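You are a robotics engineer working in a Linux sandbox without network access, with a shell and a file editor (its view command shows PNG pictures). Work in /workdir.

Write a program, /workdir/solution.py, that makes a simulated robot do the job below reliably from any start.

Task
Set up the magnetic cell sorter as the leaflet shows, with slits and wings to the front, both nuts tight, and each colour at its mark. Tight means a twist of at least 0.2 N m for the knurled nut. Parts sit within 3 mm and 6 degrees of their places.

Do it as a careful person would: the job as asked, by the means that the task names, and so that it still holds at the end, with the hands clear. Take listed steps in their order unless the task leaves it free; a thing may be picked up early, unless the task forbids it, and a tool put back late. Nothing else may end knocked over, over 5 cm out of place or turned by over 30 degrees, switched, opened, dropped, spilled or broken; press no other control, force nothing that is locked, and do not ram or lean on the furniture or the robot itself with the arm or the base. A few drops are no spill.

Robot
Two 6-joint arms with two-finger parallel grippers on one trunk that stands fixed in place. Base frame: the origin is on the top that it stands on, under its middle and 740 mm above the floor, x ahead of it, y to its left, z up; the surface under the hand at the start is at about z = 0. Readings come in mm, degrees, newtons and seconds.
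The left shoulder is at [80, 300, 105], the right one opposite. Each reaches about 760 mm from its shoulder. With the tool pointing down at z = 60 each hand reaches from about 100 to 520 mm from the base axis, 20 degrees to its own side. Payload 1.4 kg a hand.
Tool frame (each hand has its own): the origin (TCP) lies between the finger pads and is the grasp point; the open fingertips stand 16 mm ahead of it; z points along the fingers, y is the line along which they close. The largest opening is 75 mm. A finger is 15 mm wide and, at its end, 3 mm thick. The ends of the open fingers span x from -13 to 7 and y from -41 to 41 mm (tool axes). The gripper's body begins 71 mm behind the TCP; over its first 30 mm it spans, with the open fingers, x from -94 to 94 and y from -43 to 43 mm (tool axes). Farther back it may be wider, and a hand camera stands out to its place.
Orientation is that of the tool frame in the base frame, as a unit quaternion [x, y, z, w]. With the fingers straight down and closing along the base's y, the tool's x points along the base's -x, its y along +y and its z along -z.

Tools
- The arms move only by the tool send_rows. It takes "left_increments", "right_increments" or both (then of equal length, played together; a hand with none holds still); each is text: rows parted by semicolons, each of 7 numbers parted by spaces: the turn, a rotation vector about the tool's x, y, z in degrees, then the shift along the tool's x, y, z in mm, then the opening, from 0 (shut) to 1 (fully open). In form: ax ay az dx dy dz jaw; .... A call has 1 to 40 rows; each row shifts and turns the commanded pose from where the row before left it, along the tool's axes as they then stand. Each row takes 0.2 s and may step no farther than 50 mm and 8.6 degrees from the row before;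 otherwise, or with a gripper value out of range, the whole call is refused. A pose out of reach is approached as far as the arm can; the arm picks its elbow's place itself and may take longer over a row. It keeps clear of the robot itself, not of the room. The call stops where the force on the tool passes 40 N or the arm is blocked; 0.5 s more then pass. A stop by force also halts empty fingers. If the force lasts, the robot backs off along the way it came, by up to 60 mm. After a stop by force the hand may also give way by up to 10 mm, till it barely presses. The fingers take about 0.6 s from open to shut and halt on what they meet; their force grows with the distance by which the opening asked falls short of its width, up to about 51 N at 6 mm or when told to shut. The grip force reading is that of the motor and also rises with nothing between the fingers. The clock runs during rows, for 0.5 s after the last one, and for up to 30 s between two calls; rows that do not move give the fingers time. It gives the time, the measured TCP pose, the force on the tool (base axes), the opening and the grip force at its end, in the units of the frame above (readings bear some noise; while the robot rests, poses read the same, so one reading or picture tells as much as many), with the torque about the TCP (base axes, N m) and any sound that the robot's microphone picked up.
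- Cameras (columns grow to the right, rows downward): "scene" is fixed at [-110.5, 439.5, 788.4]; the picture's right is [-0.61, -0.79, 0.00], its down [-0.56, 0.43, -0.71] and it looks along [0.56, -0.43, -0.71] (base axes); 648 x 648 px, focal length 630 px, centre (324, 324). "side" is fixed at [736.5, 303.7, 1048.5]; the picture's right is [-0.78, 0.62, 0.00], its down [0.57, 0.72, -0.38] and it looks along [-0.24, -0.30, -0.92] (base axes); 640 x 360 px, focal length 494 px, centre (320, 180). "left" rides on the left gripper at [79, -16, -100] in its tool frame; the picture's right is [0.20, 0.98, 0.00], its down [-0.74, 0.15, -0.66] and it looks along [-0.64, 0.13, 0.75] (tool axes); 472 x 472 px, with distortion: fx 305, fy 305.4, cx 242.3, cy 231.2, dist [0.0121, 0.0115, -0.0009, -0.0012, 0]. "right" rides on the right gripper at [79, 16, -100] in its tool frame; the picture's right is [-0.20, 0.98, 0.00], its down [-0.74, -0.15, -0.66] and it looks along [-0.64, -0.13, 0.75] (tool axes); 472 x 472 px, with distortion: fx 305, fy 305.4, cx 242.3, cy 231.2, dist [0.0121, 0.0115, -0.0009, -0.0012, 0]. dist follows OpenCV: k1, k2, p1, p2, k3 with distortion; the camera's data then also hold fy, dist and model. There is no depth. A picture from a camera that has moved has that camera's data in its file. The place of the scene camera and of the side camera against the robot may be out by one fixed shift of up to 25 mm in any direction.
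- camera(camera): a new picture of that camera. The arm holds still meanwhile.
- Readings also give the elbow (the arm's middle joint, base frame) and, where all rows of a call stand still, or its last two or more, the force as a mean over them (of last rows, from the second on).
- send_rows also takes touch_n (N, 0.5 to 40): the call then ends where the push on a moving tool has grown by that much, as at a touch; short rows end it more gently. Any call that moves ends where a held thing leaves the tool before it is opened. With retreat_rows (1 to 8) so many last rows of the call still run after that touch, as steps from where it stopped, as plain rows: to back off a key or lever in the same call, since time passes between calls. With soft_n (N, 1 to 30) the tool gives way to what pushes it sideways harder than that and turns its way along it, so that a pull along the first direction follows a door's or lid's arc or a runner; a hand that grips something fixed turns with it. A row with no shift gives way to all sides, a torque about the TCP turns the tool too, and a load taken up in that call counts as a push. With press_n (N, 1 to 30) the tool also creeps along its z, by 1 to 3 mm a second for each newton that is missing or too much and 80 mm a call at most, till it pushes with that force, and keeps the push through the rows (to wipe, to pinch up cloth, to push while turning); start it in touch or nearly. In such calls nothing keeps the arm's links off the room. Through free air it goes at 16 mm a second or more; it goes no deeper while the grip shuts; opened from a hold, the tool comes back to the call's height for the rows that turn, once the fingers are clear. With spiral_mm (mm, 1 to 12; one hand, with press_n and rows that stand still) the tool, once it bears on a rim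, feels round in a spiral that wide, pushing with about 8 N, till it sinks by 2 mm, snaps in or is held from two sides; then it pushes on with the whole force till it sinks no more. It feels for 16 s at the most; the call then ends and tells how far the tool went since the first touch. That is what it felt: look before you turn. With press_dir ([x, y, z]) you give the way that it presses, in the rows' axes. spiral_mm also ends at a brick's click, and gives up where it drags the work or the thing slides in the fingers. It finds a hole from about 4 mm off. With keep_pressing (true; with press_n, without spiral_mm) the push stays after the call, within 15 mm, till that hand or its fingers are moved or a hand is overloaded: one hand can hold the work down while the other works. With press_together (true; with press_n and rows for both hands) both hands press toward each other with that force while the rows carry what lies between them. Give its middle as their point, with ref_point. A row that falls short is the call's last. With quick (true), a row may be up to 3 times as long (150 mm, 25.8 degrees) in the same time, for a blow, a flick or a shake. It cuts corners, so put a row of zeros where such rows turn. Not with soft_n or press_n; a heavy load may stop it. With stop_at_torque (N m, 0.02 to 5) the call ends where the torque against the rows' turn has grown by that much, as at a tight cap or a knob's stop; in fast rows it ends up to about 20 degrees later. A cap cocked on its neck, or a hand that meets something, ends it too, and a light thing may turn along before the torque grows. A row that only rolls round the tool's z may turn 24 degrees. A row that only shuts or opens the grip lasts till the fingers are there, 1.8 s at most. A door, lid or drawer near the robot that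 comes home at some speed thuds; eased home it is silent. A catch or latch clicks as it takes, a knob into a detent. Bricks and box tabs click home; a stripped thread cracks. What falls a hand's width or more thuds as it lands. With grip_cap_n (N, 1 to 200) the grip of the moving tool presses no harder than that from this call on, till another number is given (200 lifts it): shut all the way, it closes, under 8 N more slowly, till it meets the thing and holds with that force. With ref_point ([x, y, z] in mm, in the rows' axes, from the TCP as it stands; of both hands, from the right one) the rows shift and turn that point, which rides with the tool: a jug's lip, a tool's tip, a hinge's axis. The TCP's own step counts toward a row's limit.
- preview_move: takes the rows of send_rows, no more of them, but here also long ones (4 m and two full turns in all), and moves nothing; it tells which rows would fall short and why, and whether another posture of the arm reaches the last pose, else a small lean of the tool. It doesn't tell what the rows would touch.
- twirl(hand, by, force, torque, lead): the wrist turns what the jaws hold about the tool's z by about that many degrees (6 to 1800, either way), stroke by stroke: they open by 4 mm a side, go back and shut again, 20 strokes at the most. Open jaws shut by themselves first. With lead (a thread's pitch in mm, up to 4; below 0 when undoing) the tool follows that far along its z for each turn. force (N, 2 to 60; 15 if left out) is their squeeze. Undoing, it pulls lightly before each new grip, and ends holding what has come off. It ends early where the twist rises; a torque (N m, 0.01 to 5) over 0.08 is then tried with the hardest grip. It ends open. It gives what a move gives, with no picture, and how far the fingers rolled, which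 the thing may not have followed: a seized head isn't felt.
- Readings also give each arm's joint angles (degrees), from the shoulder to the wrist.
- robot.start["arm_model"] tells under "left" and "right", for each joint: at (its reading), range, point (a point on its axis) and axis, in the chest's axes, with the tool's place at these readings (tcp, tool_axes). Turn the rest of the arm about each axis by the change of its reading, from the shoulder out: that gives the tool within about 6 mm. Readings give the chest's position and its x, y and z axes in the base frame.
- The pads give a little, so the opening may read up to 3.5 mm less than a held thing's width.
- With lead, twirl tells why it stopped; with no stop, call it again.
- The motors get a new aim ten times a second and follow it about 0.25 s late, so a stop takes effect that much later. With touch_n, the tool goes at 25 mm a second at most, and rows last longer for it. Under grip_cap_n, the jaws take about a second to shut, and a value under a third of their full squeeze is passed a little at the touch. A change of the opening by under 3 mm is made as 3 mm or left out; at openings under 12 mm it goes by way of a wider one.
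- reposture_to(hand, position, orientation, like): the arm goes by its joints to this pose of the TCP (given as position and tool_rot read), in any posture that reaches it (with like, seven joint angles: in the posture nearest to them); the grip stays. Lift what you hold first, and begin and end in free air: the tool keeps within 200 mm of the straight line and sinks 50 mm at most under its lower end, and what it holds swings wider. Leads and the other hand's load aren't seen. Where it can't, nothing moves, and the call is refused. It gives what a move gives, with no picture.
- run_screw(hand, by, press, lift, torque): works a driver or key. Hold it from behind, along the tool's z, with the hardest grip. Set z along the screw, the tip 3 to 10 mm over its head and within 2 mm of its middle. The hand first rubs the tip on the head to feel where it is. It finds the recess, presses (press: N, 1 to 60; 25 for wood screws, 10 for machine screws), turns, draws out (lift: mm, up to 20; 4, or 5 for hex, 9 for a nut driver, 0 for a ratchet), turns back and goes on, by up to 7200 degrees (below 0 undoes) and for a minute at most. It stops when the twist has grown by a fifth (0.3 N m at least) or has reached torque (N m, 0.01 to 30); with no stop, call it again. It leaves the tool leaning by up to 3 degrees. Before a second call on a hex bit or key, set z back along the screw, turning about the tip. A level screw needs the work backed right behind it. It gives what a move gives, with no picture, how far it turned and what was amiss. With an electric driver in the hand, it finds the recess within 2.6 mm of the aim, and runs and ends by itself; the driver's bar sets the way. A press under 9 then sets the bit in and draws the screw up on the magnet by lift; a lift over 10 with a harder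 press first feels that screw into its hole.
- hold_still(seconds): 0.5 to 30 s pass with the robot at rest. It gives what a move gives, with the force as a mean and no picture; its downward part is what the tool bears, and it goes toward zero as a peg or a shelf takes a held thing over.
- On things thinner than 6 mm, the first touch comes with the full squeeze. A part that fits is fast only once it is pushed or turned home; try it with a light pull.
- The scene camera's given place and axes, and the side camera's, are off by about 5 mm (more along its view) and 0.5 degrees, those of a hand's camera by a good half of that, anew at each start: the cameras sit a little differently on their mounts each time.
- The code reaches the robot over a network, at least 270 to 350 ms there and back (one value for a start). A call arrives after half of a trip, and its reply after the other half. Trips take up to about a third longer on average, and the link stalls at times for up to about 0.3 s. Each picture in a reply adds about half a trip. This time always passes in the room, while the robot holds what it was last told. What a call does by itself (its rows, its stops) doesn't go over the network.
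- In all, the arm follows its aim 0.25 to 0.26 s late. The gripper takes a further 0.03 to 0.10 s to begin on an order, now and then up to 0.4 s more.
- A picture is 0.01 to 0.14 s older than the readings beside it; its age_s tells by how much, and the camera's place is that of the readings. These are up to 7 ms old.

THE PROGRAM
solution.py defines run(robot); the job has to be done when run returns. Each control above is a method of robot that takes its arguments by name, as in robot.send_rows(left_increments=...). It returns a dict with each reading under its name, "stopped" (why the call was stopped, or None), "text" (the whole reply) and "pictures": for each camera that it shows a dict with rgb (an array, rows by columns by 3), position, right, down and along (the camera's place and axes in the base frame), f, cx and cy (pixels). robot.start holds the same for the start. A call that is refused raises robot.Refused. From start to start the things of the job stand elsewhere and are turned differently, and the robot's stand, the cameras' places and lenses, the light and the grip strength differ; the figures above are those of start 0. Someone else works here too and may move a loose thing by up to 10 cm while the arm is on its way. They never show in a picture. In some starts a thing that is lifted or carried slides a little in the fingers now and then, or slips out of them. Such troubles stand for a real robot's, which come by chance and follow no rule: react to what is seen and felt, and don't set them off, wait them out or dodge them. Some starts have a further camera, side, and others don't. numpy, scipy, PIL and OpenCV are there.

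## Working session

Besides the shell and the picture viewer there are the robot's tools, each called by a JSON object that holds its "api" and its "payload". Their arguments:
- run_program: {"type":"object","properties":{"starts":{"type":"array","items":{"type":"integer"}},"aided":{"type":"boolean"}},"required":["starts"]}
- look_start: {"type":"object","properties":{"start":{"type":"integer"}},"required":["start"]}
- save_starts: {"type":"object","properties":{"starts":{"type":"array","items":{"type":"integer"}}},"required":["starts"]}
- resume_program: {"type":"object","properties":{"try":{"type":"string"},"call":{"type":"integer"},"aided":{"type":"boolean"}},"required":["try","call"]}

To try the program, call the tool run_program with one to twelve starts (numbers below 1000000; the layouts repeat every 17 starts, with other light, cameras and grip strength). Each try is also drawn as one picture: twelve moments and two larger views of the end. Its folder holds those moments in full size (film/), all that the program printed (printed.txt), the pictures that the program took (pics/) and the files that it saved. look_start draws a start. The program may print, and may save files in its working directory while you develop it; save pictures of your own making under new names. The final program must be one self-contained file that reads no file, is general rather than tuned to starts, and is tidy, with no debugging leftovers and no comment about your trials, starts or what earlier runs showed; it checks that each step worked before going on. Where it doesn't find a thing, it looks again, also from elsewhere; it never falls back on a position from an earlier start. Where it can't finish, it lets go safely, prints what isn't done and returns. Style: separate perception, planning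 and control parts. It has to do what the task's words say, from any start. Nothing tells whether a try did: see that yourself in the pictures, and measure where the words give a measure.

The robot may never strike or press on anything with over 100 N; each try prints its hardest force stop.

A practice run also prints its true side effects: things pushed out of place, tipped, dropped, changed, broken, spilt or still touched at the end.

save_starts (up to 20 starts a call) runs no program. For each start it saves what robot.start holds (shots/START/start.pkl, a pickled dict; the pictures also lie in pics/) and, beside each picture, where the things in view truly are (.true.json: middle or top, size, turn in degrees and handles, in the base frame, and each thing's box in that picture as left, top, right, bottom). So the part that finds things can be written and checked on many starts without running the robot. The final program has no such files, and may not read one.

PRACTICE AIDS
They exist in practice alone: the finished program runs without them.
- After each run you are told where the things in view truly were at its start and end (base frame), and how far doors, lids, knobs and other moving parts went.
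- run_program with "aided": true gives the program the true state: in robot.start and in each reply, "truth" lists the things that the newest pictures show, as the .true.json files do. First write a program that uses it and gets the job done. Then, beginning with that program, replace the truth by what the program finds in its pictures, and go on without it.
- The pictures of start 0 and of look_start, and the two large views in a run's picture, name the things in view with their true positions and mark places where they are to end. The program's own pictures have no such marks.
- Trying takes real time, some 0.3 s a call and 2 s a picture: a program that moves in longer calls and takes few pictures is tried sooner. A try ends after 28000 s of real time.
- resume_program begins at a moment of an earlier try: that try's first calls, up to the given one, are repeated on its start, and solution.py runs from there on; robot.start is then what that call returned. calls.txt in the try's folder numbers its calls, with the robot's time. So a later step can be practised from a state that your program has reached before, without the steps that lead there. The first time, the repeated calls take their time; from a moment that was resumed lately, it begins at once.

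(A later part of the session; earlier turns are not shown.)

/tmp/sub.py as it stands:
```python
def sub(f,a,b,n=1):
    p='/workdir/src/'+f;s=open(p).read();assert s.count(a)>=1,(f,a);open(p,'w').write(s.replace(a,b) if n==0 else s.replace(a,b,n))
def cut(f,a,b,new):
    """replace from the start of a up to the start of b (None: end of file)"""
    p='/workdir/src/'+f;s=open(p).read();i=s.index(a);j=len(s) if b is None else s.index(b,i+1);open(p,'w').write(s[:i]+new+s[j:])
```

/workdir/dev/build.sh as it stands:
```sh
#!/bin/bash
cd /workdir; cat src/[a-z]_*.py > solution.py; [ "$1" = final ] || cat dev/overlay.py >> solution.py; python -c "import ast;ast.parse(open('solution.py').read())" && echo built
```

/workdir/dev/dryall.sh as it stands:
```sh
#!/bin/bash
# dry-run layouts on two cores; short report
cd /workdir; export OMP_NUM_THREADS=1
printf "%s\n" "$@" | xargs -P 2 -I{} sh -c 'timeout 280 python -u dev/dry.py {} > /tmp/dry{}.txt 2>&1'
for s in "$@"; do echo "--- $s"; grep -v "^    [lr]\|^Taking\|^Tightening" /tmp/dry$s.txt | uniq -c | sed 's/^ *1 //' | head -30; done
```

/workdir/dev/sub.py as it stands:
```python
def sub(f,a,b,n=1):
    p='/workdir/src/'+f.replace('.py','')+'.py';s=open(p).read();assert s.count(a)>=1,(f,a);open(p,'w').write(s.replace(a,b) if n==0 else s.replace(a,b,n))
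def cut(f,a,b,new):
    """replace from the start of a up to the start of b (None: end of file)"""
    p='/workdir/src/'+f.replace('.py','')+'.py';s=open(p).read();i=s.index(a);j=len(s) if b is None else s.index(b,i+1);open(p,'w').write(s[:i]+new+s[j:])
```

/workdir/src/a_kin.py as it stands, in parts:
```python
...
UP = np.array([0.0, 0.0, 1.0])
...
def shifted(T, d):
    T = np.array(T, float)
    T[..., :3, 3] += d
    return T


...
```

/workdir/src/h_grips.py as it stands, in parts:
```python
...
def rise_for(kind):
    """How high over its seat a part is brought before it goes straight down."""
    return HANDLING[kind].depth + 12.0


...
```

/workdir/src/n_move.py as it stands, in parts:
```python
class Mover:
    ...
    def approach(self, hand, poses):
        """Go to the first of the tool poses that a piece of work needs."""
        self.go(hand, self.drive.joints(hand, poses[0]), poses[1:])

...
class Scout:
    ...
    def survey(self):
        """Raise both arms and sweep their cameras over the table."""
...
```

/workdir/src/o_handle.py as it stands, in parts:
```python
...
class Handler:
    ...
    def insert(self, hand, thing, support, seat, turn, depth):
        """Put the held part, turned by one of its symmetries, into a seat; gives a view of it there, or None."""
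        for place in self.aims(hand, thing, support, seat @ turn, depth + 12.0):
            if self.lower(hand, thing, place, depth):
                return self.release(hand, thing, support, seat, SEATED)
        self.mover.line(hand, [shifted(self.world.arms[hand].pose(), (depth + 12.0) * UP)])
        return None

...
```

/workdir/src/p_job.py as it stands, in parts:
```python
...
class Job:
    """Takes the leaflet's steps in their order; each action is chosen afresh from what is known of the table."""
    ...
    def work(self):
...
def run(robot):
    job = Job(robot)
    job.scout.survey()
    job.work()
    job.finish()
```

```bash
cd /workdir; cat src/c_parts.py | head -60; cat src/a_kin.py | sed -n 95,219p; tail -25 /tmp/dry10.txt | head -20
```

```text
# ------------------------------------------------------ the sorter's parts
# Each part's frame has its origin in the middle of its underside, z up and the front toward -y.

COLOURS = ("green", "orange", "blue", "yellow")
PITCH, HOLDER_PITCH = 40.0, 44.0
HOLDER_FLOOR = {"tube": 4.0, "column": 5.0}
BASE_TOP, FRAME_TOP, SEAT_Y = 12.0, 18.4, -2.5
BAR_HOLE_Y, BAR_SLOT_Y = 10.0, -3.0
POST_X, POST_Y, POST_SHOULDER, POST_TOP = 98.0, 10.4, 112.0, 154.0
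RACK_TOP, BAR_TOP, NUT_TOP, TUBE_TOP, COLUMN_TOP, STRAINER_TOP = 36.0, 30.0, 16.0, 75.0, 94.0, 28.0
COLUMN_NECK, STRAINER_NECK, TUBE_SEAT, NUT_START = 45.0, 11.3, 5.5, 148.7


def slot_x(index, pitch=PITCH):
    return (index - 1.5) * pitch


def holder_slot(kind, index):
    """Where a tube or a column stands in its holder."""
    return pose(p=(slot_x(index, HOLDER_PITCH), 0, HOLDER_FLOOR[kind]))


def stand_shape(order=COLOURS):
    s = Shape()
    s.order = order
    s.box((-117.3, -56.7, 0), (117.3, 56.7, BASE_TOP), "dark", foot=0)
    for i, colour in enumerate(order):
        s.patch((slot_x(i) - 12.3, -48.1), (slot_x(i) + 12.3, -33.5), BASE_TOP + 0.2, colour)
    for x in (-POST_X, POST_X):
        s.drum(x, POST_Y, BASE_TOP, POST_SHOULDER, 6.9, "any", 0.5, top=0.6, foot=0)
        s.drum(x, POST_Y, POST_SHOULDER, POST_TOP, 3.9, "any", 0.5, top=0, foot=0)
    s.patch((-83.8, -26.1), (83.8, 21.2), FRAME_TOP, "light", 0.5)
    s.patch((-79.8, -22.1), (79.8, 17.2), FRAME_TOP, "dark", 0.5)
    return s


def rack_shape():
    s = Shape()
    s.box((-78.1, -18.6, 0), (78.1, 18.6, RACK_TOP), "red", trim=3)
    for i in range(4):
        s.ring(slot_x(i), 0, RACK_TOP, 6.4, "dark")
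    return s


def bar_shape():
    s = Shape()
    s.box((-111.2, -17.3, 0), (111.2, 17.3, BAR_TOP), "purple")
    for x in (-POST_X, POST_X):
        s.ring(x, BAR_HOLE_Y, BAR_TOP, 4.3, "dark")
    for i in range(4):
        s.patch((slot_x(i) - 4.5, BAR_SLOT_Y - 4.5), (slot_x(i) + 4.5, BAR_SLOT_Y + 4.5), BAR_TOP, "dark", sides="xXY")
    return s


def nut_shape():
    s = Shape()
    s.drum(0, 0, 5.0, NUT_TOP, 12.7, "brass")
    s.drum(0, 0, 0, 5.0, 8.5, "brass", 0.4, top=0)


def adjoint(T):
    """Carries a small motion (mm, degrees) from the frame T to the frame that T is given in."""
    A = np.zeros((6, 6))
    A[:3, :3] = A[3:, 3:] = T[:3, :3]
    x, y, z = np.radians(T[:3, 3])
    A[:3, 3:] = np.array([[0, -z, y], [z, 0, -x], [-y, x, 0]]) @ T[:3, :3]
    return A


def yaw_of(T):
    return float(np.degrees(np.arctan2(T[1, 0] - T[0, 1], T[0, 0] + T[1, 1])))


def read_pose(reply, hand):
    return pose(Rot.from_quat(reply[hand + "_tool_rot"]).as_matrix(), reply[hand + "_position"])


def tool_rot(heading, tilt):
    """Tool axes with level jaws, the fingers leaning from straight down toward the heading."""
    return axis_rot(2, heading) @ axis_rot(1, 180.0 - np.asarray(tilt, float))


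def blend(A, B, s):
    return pose(A[:3, :3] @ from_rotvec(s * rotvec(A[:3, :3].T @ B[:3, :3])),
                (1 - s) * A[:3, 3] + s * B[:3, 3])


def planar(P):
    """Places on the table are also written as complex numbers, and turns as those of length one."""
    return P[..., 0] + 1j * P[..., 1]


def spatial(place, z=0.0):
    return np.stack(np.broadcast_arrays(np.real(place), np.imag(place), z), -1)


def lying_at(place, turn):
    return pose(axis_rot(2, np.angle(turn, deg=True)), spatial(place))


# -------------------------------------------------------------- kinematics

class Kinematics:
    """One arm. Joints: swing, shoulder, elbow, pitch, yaw, roll, in degrees as read."""

    SHOULDER_OUT, UPPER, FORE, FORE_BEND = 20.0, 264.03, 252.24, 13.76
    WRIST, HAND, CRANK = 74.0, 166.3, 44.0
    LOW = np.array([-148.0, -88.0, 22.0, -88.0, 20.0, -118.0])
    HIGH = np.array([173.0, 118.0, 172.0, 88.0, 160.0, 118.0])

    def __init__(self, hand):
        self.sign = 1.0 if hand == "right" else -1.0
        self.root = np.array([60.0, -300.0 * self.sign, 105.0])

    def chain(self, q):
        """Shoulder, elbow, pitch joint and yaw joint as points, and the tool pose."""
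        q = np.asarray(q, float)
        swing = axis_rot(2, self.sign * q[..., 0])
        shoulder = self.root + self.SHOULDER_OUT * swing[..., :, 0]
        elbow = shoulder + self.UPPER * (swing @ axis_rot(1, q[..., 1]))[..., :, 2]
        pitch = elbow + self.FORE * (swing @ axis_rot(1, q[..., 1] + q[..., 2] - self.FORE_BEND))[..., :, 2]
        R = swing @ axis_rot(1, q[..., 1] + q[..., 2] + q[..., 3])
        yaw = pitch + self.WRIST * R[..., :, 2]
        R = R @ axis_rot(0, self.sign * (q[..., 4] - 90.0)) @ axis_rot(2, self.sign * q[..., 5])
        return shoulder, elbow, pitch, yaw, pose(R, yaw + self.HAND * R[..., :, 2] + self.CRANK * R[..., :, 0])

    def forward(self, q):
        return self.chain(q)[4]

    def axes(self, q):
        """A point on each joint's axis, the axes' directions, and the tool pose."""
        shoulder, elbow, pitch, yaw, T = self.chain(q)
        level = axis_rot(2, self.sign * q[0])[:, 1]
        across = np.cross(level, (yaw - pitch) / self.WRIST)
        return (np.array([self.root, shoulder, elbow, pitch, yaw, yaw]),
                np.array([self.sign * UP, level, level, level, self.sign * across, self.sign * T[:3, 2]]), T)

    def gravity(self, q, load=0.0):
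        """Torque of the arm's weight and of a load (kg) about each joint, in N m."""
        at, along, T = self.axes(q)
        middles = np.array([(at[1] + at[2]) / 2, (at[2] + at[3]) / 2, (at[3] + 3 * at[4]) / 4,
                            apply(T, (-40.0, 0.0, -106.0)), T[:3, 3]])
        borne = np.array([1.47, 0.98, 0.47, 1.0, load]) * (np.array([1, 2, 3, 5, 5]) >= np.arange(6)[:, None])
        lever = borne @ middles - borne.sum(1)[:, None] * at
        return 9.81e-3 * (lever[:, 0] * along[:, 1] - lever[:, 1] * along[:, 0])

    def inverse(self, T):
        """Joint angles, and the least room in degrees to a limit (negative: out of reach)."""
        R = T[..., :3, :3]
        w = T[..., :3, 3] - self.HAND * R[..., :, 2] - self.CRANK * R[..., :, 0] - self.root
        swing = np.degrees(np.arctan2(w[..., 1], w[..., 0]))
        L = axis_rot(2, -swing) @ R
        total = np.degrees(np.arctan2(L[..., 0, 2], L[..., 2, 2]))
        total = np.where(total < -45.0, total + 360.0, total)
        yaw = -np.degrees(np.arcsin(np.clip(L[..., 1, 2], -1, 1)))
        roll = np.degrees(np.arctan2(L[..., 1, 0], L[..., 1, 1]))
        r = np.hypot(w[..., 0], w[..., 1]) - self.SHOULDER_OUT - self.WRIST * np.sin(np.radians(total))
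        h = w[..., 2] - self.WRIST * np.cos(np.radians(total))
        d = np.hypot(r, h)
        bend = np.arccos(np.clip((d * d - self.UPPER ** 2 - self.FORE ** 2) / (2 * self.UPPER * self.FORE), -1, 1))
        shoulder = np.degrees(np.arctan2(r, h) - np.arctan2(self.FORE * np.sin(bend), self.UPPER + self.FORE * np.cos(bend)))
        elbow = np.degrees(bend) + self.FORE_BEND
        q = np.stack([self.sign * swing, shoulder, elbow, total - shoulder - elbow,
                      90.0 + self.sign * yaw, self.sign * roll], -1)
        return q, self.room(q)

    def room(self, q):
        return np.minimum(q - self.LOW, self.HIGH - q).min(-1)

    RADII = np.array([50, 55, 42, 42, 42, 42, 50, 45, 40, 40, 40, 40, 42, 38, 42, 33, 33, 48, 48, 30, 22, 22.0])
    STATIC, LIMB, WRIST_ON = slice(0, 6), slice(2, 17), slice(13, None)

    def spheres(self, q):
        """Middles of the spheres (of RADII) that cover the arm from its foot to its fingers, and the tool pose."""
        shoulder, elbow, pitch, yaw, T = self.chain(q)
        level = axis_rot(2, self.sign * np.asarray(q)[..., 0])[..., :, 1]
        bend = elbow + 0.057 * (pitch - elbow) + 0.231 * np.cross(pitch - elbow, level)
        motor = yaw + 68.0 * np.cross(yaw - pitch, level) / self.WRIST
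        hand = np.array([(-44, 0, -135), (-44, 0, -100), (-41, -32, -72), (-41, 32, -72), (-12, 0, -20),
                         (35, 9 * self.sign, -121), (86, 17.5 * self.sign, -108)], float)
        points = ([shoulder * (1, 1, 0.35)] + [shoulder + s * (elbow - shoulder) for s in np.linspace(0, 1, 6)]
                  + [bend + s * (pitch - bend) for s in np.linspace(0, 1, 6)] + [yaw, motor])
        return np.concatenate([np.stack(points, -2), carry(T, hand)], -2), T
   stroke left 104.0 tilt 44
Trouble: the place is out of reach.
Tightening the nut.
   stroke left 104.0 tilt 44
Trouble: the place is out of reach.
Tightening the nut.
   stroke left 104.0 tilt 44
Trouble: the place is out of reach.
Tightening the nut.
   stroke left 104.0 tilt 44
Trouble: the place is out of reach.
Tightening the nut.
   stroke left 104.0 tilt 44
Trouble: the place is out of reach.
Tightening the nut.
   stroke left 104.0 tilt 44
Trouble: the place is out of reach.
Tightening the nut.
   stroke left 104.0 tilt 44
Trouble: the place is out of reach.
```

```bash
cd /workdir; python - <<'E'
import sys
sys.path.insert(0,'dev')
from sub import sub
sub('o_handle',"self.mover.approach(hand, [shifted(stroke[0], 25.0 * UP), *stroke])","self.mover.approach(hand, [shifted(stroke[0], rise_for(\"nut\") * UP), *stroke])")
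sub('p_job','''def run(robot):
    job = Job(robot)
    job.scout.survey()
    job.work()''','''def run(robot):
    job = Job(robot)
    job.scout.survey()
    job.work()''')
E
dev/build.sh; dev/dryall.sh 10 2>&1 | grep -v stroke | cut -c1-160 | head -20; cat src/f_find.py
```

```text
built
--- 10
Drawing the nut nearer.
Setting the rack aside.
      3 Moving the stand.
Laying the column down for another grip.
Laying the orange strainer down for another grip.
The sorter is set up.
== layout 10 robot time 1094 cpu 28


# ------------------------------------------------ perception: finding things

class Finder:
    """Finds things anywhere on the table, from views whose cameras are roughly known."""

    REGION = np.array([[-120.0, -760.0], [1000.0, 560.0]])
    MIDDLE = {"tube": 55.5, "strainer": 18.0, "nut": 10.0}
    PRINTS = {"red": ((135, 209), (0, 116), (-134, 27), (1, 218), (-133, 118), (134, 115), (0, 34)),
              "purple": ((135, 48), (-133, 151), (1, 61))}

    def __init__(self, world):
        self.world = world

    @staticmethod
    def on_level(view, uv, z):
        """Where the rays of pixels meet a level plane; far away for those that do not."""
        d = view.picture.rays(uv) @ view.T[:3, :3].T
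        return view.T[:3, 3] + d * (z - view.T[2, 3]) / np.minimum(d[..., 2:], -1e-3)

    def patches(self, view, colour, z, least, most):
        """Middles of the patches of a colour that would measure least to most mm across at a height."""
        found = []
        for blob in view.picture.blobs(colour, 0.25, 5):
            uv = (blob.min(0) + blob.max(0)) / 2
            p = self.on_level(view, uv, z)
            size = np.ptp(blob, axis=0).max() * apply(inv(view.T), p)[2] / view.picture.f[0]
            if least < size < most and self.inside(p):
                found.append(p)
        return found

    def inside(self, p):
        return bool((p[:2] > self.REGION[0]).all() and (p[:2] < self.REGION[1]).all())

    # -- large things, each from one view

    def beam_guesses(self, view, thing):
        colour, length, top = ("red", 158.0, RACK_TOP) if thing.kind == "rack" else ("purple", 224.0, BAR_TOP)
        for blob in view.picture.blobs(colour, 0.25, 80):
            points = self.on_level(view, blob[::len(blob) // 1500 + 1], 0.7 * top)[:, :2]
            (x, y), (a, b), yaw = cv2.minAreaRect(points.astype(np.float32))
            a, b, yaw = (a, b, yaw) if a > b else (b, a, yaw + 90)
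            if 0.5 * length < a < 1.2 * length + 50 and 22 < b < 110 and self.inside(np.array([x, y])):
                for along in (0,) if a > length - 8 else (-(length - a) / 2, (length - a) / 2):
                    for turn in (0, 180) if thing.kind == "bar" else (0,):
                        yield flat_pose(x, y, yaw) @ flat_pose(along, 0, turn), thing.shape

    def stand_guesses(self, view):
        """The four marks lie in a row; they also tell the order of the colours."""
        marks = [(c, p) for c in COLOURS for p in self.patches(view, c, BASE_TOP, 9, 36)]
        for first, a in marks:
            for last, b in marks:
                if first != last and abs(np.linalg.norm(b - a) - 3 * PITCH) < 18:
                    between = [[c for c, p in marks if np.linalg.norm(p - a - (b - a) * k / 3) < 8] for k in (1, 2)]
                    if all(between) and len({first, last, between[0][0], between[1][0]}) == 4:
                        row = flat_pose(*(a + b)[:2] / 2, np.degrees(np.arctan2(*(b - a)[1::-1])))
                        yield row @ pose(p=(0, 40.8, 0)), stand_shape((first, between[0][0], between[1][0], last))

    def large(self, view, thing, screens):
        """The best match for the stand, the rack or the bar anywhere in a view, or None."""
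        best, own = None, thing.shape
        for guess, thing.shape in list(self.stand_guesses(view) if thing.kind == "stand" else self.beam_guesses(view, thing)):
            fit = self.world.fit(view, thing, screens, guess, resting(5, 3))
            if fit.quality > 0.62 and fit.count > 30 and (best is None or fit.score() > best.score()):
                best = fit
        thing.shape = own
        return best

    # -- other things, from several views

    def judge(self, thing, guess, sigma, views, most=6):
        """Refine a guessed pose over the nearest views; gives the mean quality, the pose and the fits."""
        turn = adjoint(pose(guess[:3, :3].T))
        S, fits = turn @ np.diag(np.square(sigma, dtype=float)) @ turn.T, []
        middle = apply(guess, thing.shape.ball()[0])
        for view in sorted(views, key=lambda v: np.linalg.norm(v.T[:3, 3] - middle) / v.picture.f[0]):
            A = inv(view.T) @ guess
            if len(fits) < most and view.picture.sees(apply(A, thing.shape.ball()[0]), -40):
                fit = Fit(view.picture, thing.shape, A, S + np.diag([0.5] * 3 + [0] * 3),
                          self.world.shown(view, thing, view.screens))
                if fit.share > 0.45:
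                    fits.append(fit)
                    if fit.quality > 0.5:
                        guess = view.T @ fit.A
                        S = S @ np.linalg.inv(np.eye(6) + 0.3 * fit.likelihood()[0] @ S)
        return (sum(f.quality for f in fits) / (len(fits) + 0.3)), guess, fits

    def spots(self, views, colour, z, size):
        """Places at a height where the views agree on a small patch of a colour, best first."""
        seen = [[p for p in self.patches(v, colour, z, 0.35 * size, 1.7 * size)
                 if self.world.clear(v.picture, v.screens, apply(inv(v.T), p[None]))[0]] for v in views]
        ranked = []
        for p in [p for some in seen for p in some]:
            near = [min(some, key=lambda s: np.linalg.norm(s - p)) if some else None for some in seen]
            agree = [q is not None and np.linalg.norm(q - p) < 9 for q in near]
            against = sum(self.world.clear(v.picture, v.screens, apply(inv(v.T), p[None]))[0]
                          for v, yes in zip(views, agree) if not yes)
            ranked.append((sum(agree) - 0.5 * against, np.mean([q for q, yes in zip(near, agree) if yes], 0)))
        best = []
        for score, p in sorted(ranked, key=lambda r: -r[0]):
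            if score > 0 and all(np.linalg.norm(p - q) > 14 for q in best):
                best.append(p)
        return best

    def postures(self, thing, views, foot=0.0, lying=True):
        """(quality, pose) for the places where a small coloured thing may stand or lie, best first."""
        colour, middle = thing.colour or "brass", self.MIDDLE[thing.kind]
        radius = thing.shape.drums[0][4]
        found = []
        for p in self.spots(views, colour, foot + middle, 27)[:5]:
            quality, T, _ = self.judge(thing, pose(p=(p[0], p[1], foot)), resting(3, 0.1), views)
            found.append((quality, levelled(T, foot)))
        if lying:
            for p in self.spots(views, colour, radius, 27)[:5]:
                tries = [flat_pose(p[0], p[1], yaw, radius) @ pose(axis_rot(1, 90)) @ pose(p=(0, 0, -middle))
                         for yaw in range(0, 360, 30)]
                T = max((self.judge(thing, T, (3, 3, 0.2, 0.3, 0.3, 12), views, 2)[:2] for T in tries), key=lambda r: r[0])[1]
                quality, T, _ = self.judge(thing, T, (2, 2, 0.3, 1, 1, 6), views)
                found.append((quality - (0.15 if thing.kind == "nut" else 0.03), T))
        return sorted(found, key=lambda r: -r[0])

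    def slab_guesses(self, thing, views, count=4):
        """Poses where the views, laid onto the height of a holder's top, show a light oblong of its size."""
        cell, (lo, hi) = 4.0, (thing.shape.corners.min(0), thing.shape.corners.max(0))
        grid = np.stack(np.meshgrid(*[np.arange(a, b, cell) for a, b in self.REGION.T], [hi[2]], indexing="ij"), -1)[:, :, 0]
        total, shown = np.zeros((2,) + grid.shape[:2], np.float32), np.full(grid.shape[:2], 1.0, np.float32)
        for view in views:
            X = apply(inv(view.T), grid)
            ok = self.world.clear(view.picture, view.screens, X[::3, ::3].reshape(-1, 3)).reshape(X[::3, ::3].shape[:2])
            ok = cv2.erode(np.kron(ok, np.ones((3, 3), np.uint8))[:len(X), :X.shape[1]], np.ones((5, 5)))
            light = cv2.GaussianBlur(view.picture.sample(view.picture.project(X).clip(-9, 9999)).min(-1), (0, 0), 0.7)
            slope = np.array(np.gradient(light))
            total += ok * slope / (np.hypot(*slope) + 8.0)
            shown += ok
        slope, rim = total / shown, thing.shape.points[thing.shape.points[:, 11] > 0]
        found, half = [], int(hi[0] / cell) + 4
        for yaw in range(0, 180, 3):
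            R = axis_rot(2, yaw)
            at = ((rim[:, :3] - (lo + hi) / 2) @ R.T / cell).round().astype(int) + half
            kernels = np.zeros((2, 2 * half + 1, 2 * half + 1), np.float32)
            for k in (0, 1):
                np.add.at(kernels[k], (at[:, 0], at[:, 1]), -(rim[:, 6:9] @ R.T)[:, k])
            score = sum(cv2.filter2D(slope[k], -1, kernels[k]) for k in (0, 1))
            for _ in range(3):
                i, j = np.unravel_index(score.argmax(), score.shape)
                found.append((score[i, j], flat_pose(*grid[i, j, :2], yaw)))
                score[max(i - 8, 0):i + 9, max(j - 8, 0):j + 9] = 0
        best = []
        for _, T in sorted(found, key=lambda r: -r[0]):
            if len(best) < count and all(np.linalg.norm(T[:3, 3] - B[:3, 3]) > 25 for B in best):
                best.append(T)
        return [T @ pose(p=-(lo + hi) / 2 * (1, 1, 0)) for T in best]

    def leaflet_guesses(self, views, count=4):
        """Poses that lay the leaflet's red and purple drawings onto patches of these colours."""
        marks = {colour: np.array([on_leaflet(*at) for at in places]) for colour, places in self.PRINTS.items()}
        turns, guesses = axis_rot(2, np.arange(0, 360, 6)), []
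        for colour, points in marks.items():
            for point in points[:3]:
                for p in self.spots(views, colour, point[2], 40)[:4]:
                    guesses.append(pose(turns, (p - turns @ point) * (1, 1, 0)))
        if not guesses:
            return []
        guesses, score = np.concatenate(guesses), 0
        for view in views:
            A = inv(view.T) @ guesses
            facing = inv(A)[:, 1, 3] < 0.58 * inv(A)[:, 2, 3] - 50
            for colour, points in marks.items():
                apart = cv2.distanceTransform((~view.picture.mask(colour, 0.2)).astype(np.uint8), cv2.DIST_L2, 3)
                X = carry(A, points)
                miss = view.picture.sample(view.picture.project(X).clip(-9, 9999), apart) * X[..., 2] / view.picture.f[0]
                score = score + (view.picture.sees(X) * facing[:, None] * (np.exp(-(miss / 12) ** 2) - 0.3)).sum(1)
        return guesses[np.argsort(-score)[:count]]

    # -- the whole table

    def settle(self, views):
        for view in views:
            self.world.recall(view)
            view.screens = self.world.screens(view)

    def track_large(self, view):
        """Find or follow the stand, the bar and the rack, and with them correct the view's camera."""
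        world, seen = self.world, False
        for thing in (world.stand, world.bar, world.rack):
            if world.observe(view, [thing]).get(thing):
                seen = True
                continue
            fit = self.large(view, thing, world.screens(view))
            if fit is None:
                continue
            if not thing.known:
                T = view.T @ fit.A
                thing.shape = fit.shape
                thing.put(None, levelled(T), resting(60, 20))
            if world.plausible(view, thing, fit):
                world.accept(view, thing, fit)
                seen = True
        return seen

    def find_small(self, things, views):
        """Give each of these tubes, strainers and nuts the best place that nothing else has taken."""
        offers = []
        for thing in things:
            thing.local = None
        self.settle(views)
        for key in {(t.kind, t.colour) for t in things}:
            alike = [t for t in things if (t.kind, t.colour) == key]
            foot = HOLDER_FLOOR.get(key[0], 0.0)
            offers += [(quality, T, alike) for quality, T in self.postures(alike[0], views, foot)]
        for quality, T, alike in sorted(offers, key=lambda offer: -offer[0]):
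            thing = next((t for t in alike if not t.known), None)
            if thing is not None and quality > 0.5:
                middle = apply(T, (0, 0, self.MIDDLE[thing.kind]))
                if all(t.shape.distance(apply(inv(t.pose()), middle)) > 3 for t in self.world.known()
                       if t.small or thing.kind != "tube"):
                    thing.put(None, T, resting(2, 0.1) if T[2, 2] > 0.7 else (2, 2, 0.5, 2, 2, 5))

    def find_fixture(self, thing, guesses, views, sigma, least=0.6):
        rough = [self.judge(thing, T, sigma, views, 3)[:2] for T in guesses]
        fine = [self.judge(thing, T, resting(2, 1), views, 8) for _, T in sorted(rough, key=lambda r: -r[0])[:4]]
        quality, T, _ = max(fine, key=lambda r: r[0], default=(0, None, None))
        if quality > least:
            thing.put(None, levelled(T), resting(2, 1))
            self.settle(views)

    def find_columns(self, views):
        """The columns stand off the middle of their holder, which tells its front."""
        holder, columns = self.world.column_holder, self.world.columns
        self.find_fixture(holder, self.slab_guesses(holder, views), views, resting(3, 2))
        if holder.known:
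            ways = (holder.local, holder.local @ flat_pose(0, 2 * holder.shape.ball()[0][1], 180))
            merit = [sum(self.judge(columns[0], T @ holder_slot("column", i), resting(0.7, 0.1), views, 8)[0]
                         for i in range(4)) for T in ways]
            holder.put(None, ways[np.argmax(merit)], resting(2, 1))
            for i, column in enumerate(columns):
                column.put(holder, holder_slot("column", i), (0.3, 0.3, 0.1, 0.4, 0.4, 1.5))

    def find_tubes(self, views):
        """Find the holder, by its tubes if they show well, and tell which colour stands in which hole."""
        holder, tubes = self.world.tube_holder, self.world.tubes
        at = np.array([p[:2] for t in tubes for p in self.spots(views, t.colour, HOLDER_FLOOR["tube"] + self.MIDDLE["tube"], 27)[:1]])
        guesses = self.slab_guesses(holder, views)
        if len(at) == 4:
            along = np.linalg.svd(at - at.mean(0))[2][0]
            guesses.append(flat_pose(*at.mean(0), np.degrees(np.arctan2(along[1], along[0]))))
        best = (2.0, None, None)
        for guess in guesses:
            quality, T, _ = self.judge(holder, guess, resting(3, 2), views, 8)
            if quality > 0.3:
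                merit = np.array([[self.colour_share(t, T @ holder_slot("tube", i), views) for i in range(4)] for t in tubes])
                rows, holes = linear_sum_assignment(-merit)
                best = max(best, (quality + merit[rows, holes].sum(), T, holes), key=lambda r: r[0])
        if best[1] is not None:
            holder.put(None, levelled(best[1]), resting(2, 1))
            for tube, hole in zip(tubes, best[2]):
                tube.put(holder, holder_slot("tube", hole), (0.3, 0.3, 0.1, 0.7, 0.7, 0.1))

    def colour_share(self, thing, T, views):
        """In what share of the views that show it the middle of a thing has its colour."""
        hits = []
        for view in views:
            X = apply(inv(view.T) @ T, [(0, 0, self.MIDDLE[thing.kind])])
            if self.world.clear(view.picture, view.screens, X, thing)[0]:
                x, y = view.picture.project(X)[0].round().astype(int)
                hits.append(view.picture.mask(thing.colour, 0.2)[y - 2:y + 3, x - 2:x + 3].any())
        return sum(hits) / (len(hits) + 0.3)

    def find_rest(self, views):
        world = self.world
        self.settle(views)
        if not world.leaflet.known:
            self.find_fixture(world.leaflet, self.leaflet_guesses(views), views, resting(7, 4), 0.45)
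        if not world.column_holder.known:
            self.find_columns(views)
        if not world.tube_holder.known:
            self.find_tubes(views)
        if not world.spare_holder.known:
            self.settle(views)
            self.find_fixture(world.spare_holder, self.slab_guesses(world.spare_holder, views), views, resting(3, 2))
        self.find_small([t for t in world.tubes + world.strainers + world.nuts if not t.known], views)

    def build(self, views):
        """Work out the cameras' errors and the places of all things from the views of a survey."""
        world = self.world
        for view in views:
            world.recall(view)
            world.sight_fingers(view)
        waiting = sorted(views, key=lambda v: v.name in HANDS)
        for _ in range(2):
            waiting = [view for view in waiting if not self.track_large(view)]
        self.find_rest(views)
        for camera in world.cameras.values():
            camera.forget()
        for thing in world.known():
            if thing.parent is None and thing.local[2, 2] > 0.7:
                thing.put(None, thing.local, resting(8, 3))
        for view in views:
            world.recall(view)
            world.sight_fingers(view)
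        for things in ([world.stand, world.bar, world.rack, world.column_holder, world.tube_holder, world.spare_holder],
                       world.tubes + world.strainers + world.nuts):
            for view in views:
                world.observe(view, things)
        self.chart(views)

    def chart(self, views):
        """The table reaches at least round the things, and between their extremes as far as it looks bare."""
        world = self.world
        self.settle(views)
        for thing in world.known():
            corners = apply(thing.pose(), thing.shape.corners)
            world.claim(corners, 5.0 if thing is world.leaflet else 90.0)
            world.table = np.vstack([world.table, corners])
        lo, hi = world.table.min(0), world.table.max(0)
        grid = np.stack(np.meshgrid(np.arange(lo[0], hi[0], 20.0), np.arange(lo[1], hi[1], 20.0), [0.0]), -1).reshape(-1, 3)
        points, votes = grid[:, None] + 25.0 * axis_rot(2, [0, 90, 180, 270])[:, :, 0], 0
        for view in views:
            X = apply(inv(view.T), points)
            rgb = view.picture.sample(view.picture.project(X).clip(-9, 9999)) / Picture.GREY
            bare = (np.abs(rgb.mean(-1) - 1.0) < 0.3) & (np.ptp(rgb, axis=-1) < 0.1)
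            votes = votes + world.clear(view.picture, view.screens, X.reshape(-1, 3)).reshape(bare.shape) * np.where(bare, 1, -1)
        world.table = np.vstack([world.table, grid[(votes > 0).all(1)]])
        world.table = world.table[ConvexHull(world.table[:, :2]).vertices]
        world.claim(world.table, 5.0)

    # -- things that have moved

    def votes(self, thing, views):
        """In how many more of the views a thing shows at its believed place than is missed there."""
        verdicts = []
        for view in views:
            self.world.recall(view)
            verdicts.append(self.world.verdict(view, thing, self.world.fit(view, thing, self.world.screens(view))))
        return verdicts.count(True) - verdicts.count(False)

    def recognise(self, thing, views, guesses):
        """Whether a thing shows where it is believed to be or, if it is lost, at one of these (support, pose) pairs."""
        if thing.known:
            return self.votes(thing, views) > 0
        for support, local in guesses:
            thing.put(support, local, SEATED if support else resting(2.0, 2.0))
            if self.votes(thing, views) > 0:
                return True
        thing.parent = thing.local = None
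        return False

    def find_large(self, thing, views):
        found = []
        for view in views:
            self.world.recall(view)
            fit = self.large(view, thing, view.screens)
            found += [(fit.score(), view.T @ fit.A, fit.shape)] if fit else []
        if found:
            _, T, thing.shape = max(found, key=lambda r: r[0])
            thing.put(None, levelled(T), resting(4, 2))

    def find_holder(self, holder, views):
        """Find a holder that has been pushed; it is taken to have turned by less than a right angle."""
        before, middle = holder.local, holder.shape.ball()[0]
        guesses = [T for T in self.slab_guesses(holder, views, 8) if np.linalg.norm(T[:3, 3] - before[:3, 3]) < 130.0]
        guesses = [T if T[:3, 0] @ before[:3, 0] > 0 else T @ flat_pose(0, 2 * middle[1], 180) for T in guesses]
        self.find_fixture(holder, guesses, views, resting(3, 2))

    def seek(self, thing, views):
        """Search the views for a thing; gives whether it was found. If not, the belief stays as it was."""
        world, parent, local = self.world, thing.parent, thing.local
        before = thing.pose() if thing.known else None
        self.settle(views)
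        if thing.kind in ("stand", "rack", "bar"):
            self.find_large(thing, views)
        elif before is None and thing.kind not in ("strainer", "nut"):
            self.find_rest(views)
        elif thing.kind in self.MIDDLE:
            self.find_small([thing], views)
        elif thing.kind.endswith("holder"):
            self.find_holder(thing, views)
        if thing.known and thing.local is not local:
            for view in views:
                world.observe(view, [thing])
            if self.votes(thing, views) > 0:
                if parent is not None and np.abs(thing.pose()[:3, 2:] - before[:3, 2:]).max() < 3.0:
                    thing.put(parent, local, SEATED)
                thing.seated, thing.misses = thing.seated and thing.parent is not None, 0
                return True
        if local is None:
            thing.local = None
        else:
            thing.put(parent, local, SEATED if parent else resting(1.0, 0.5))
        return False
```

```bash
cd /workdir; dev/build.sh; cp -r src /tmp/src_021
```

```text
built
```

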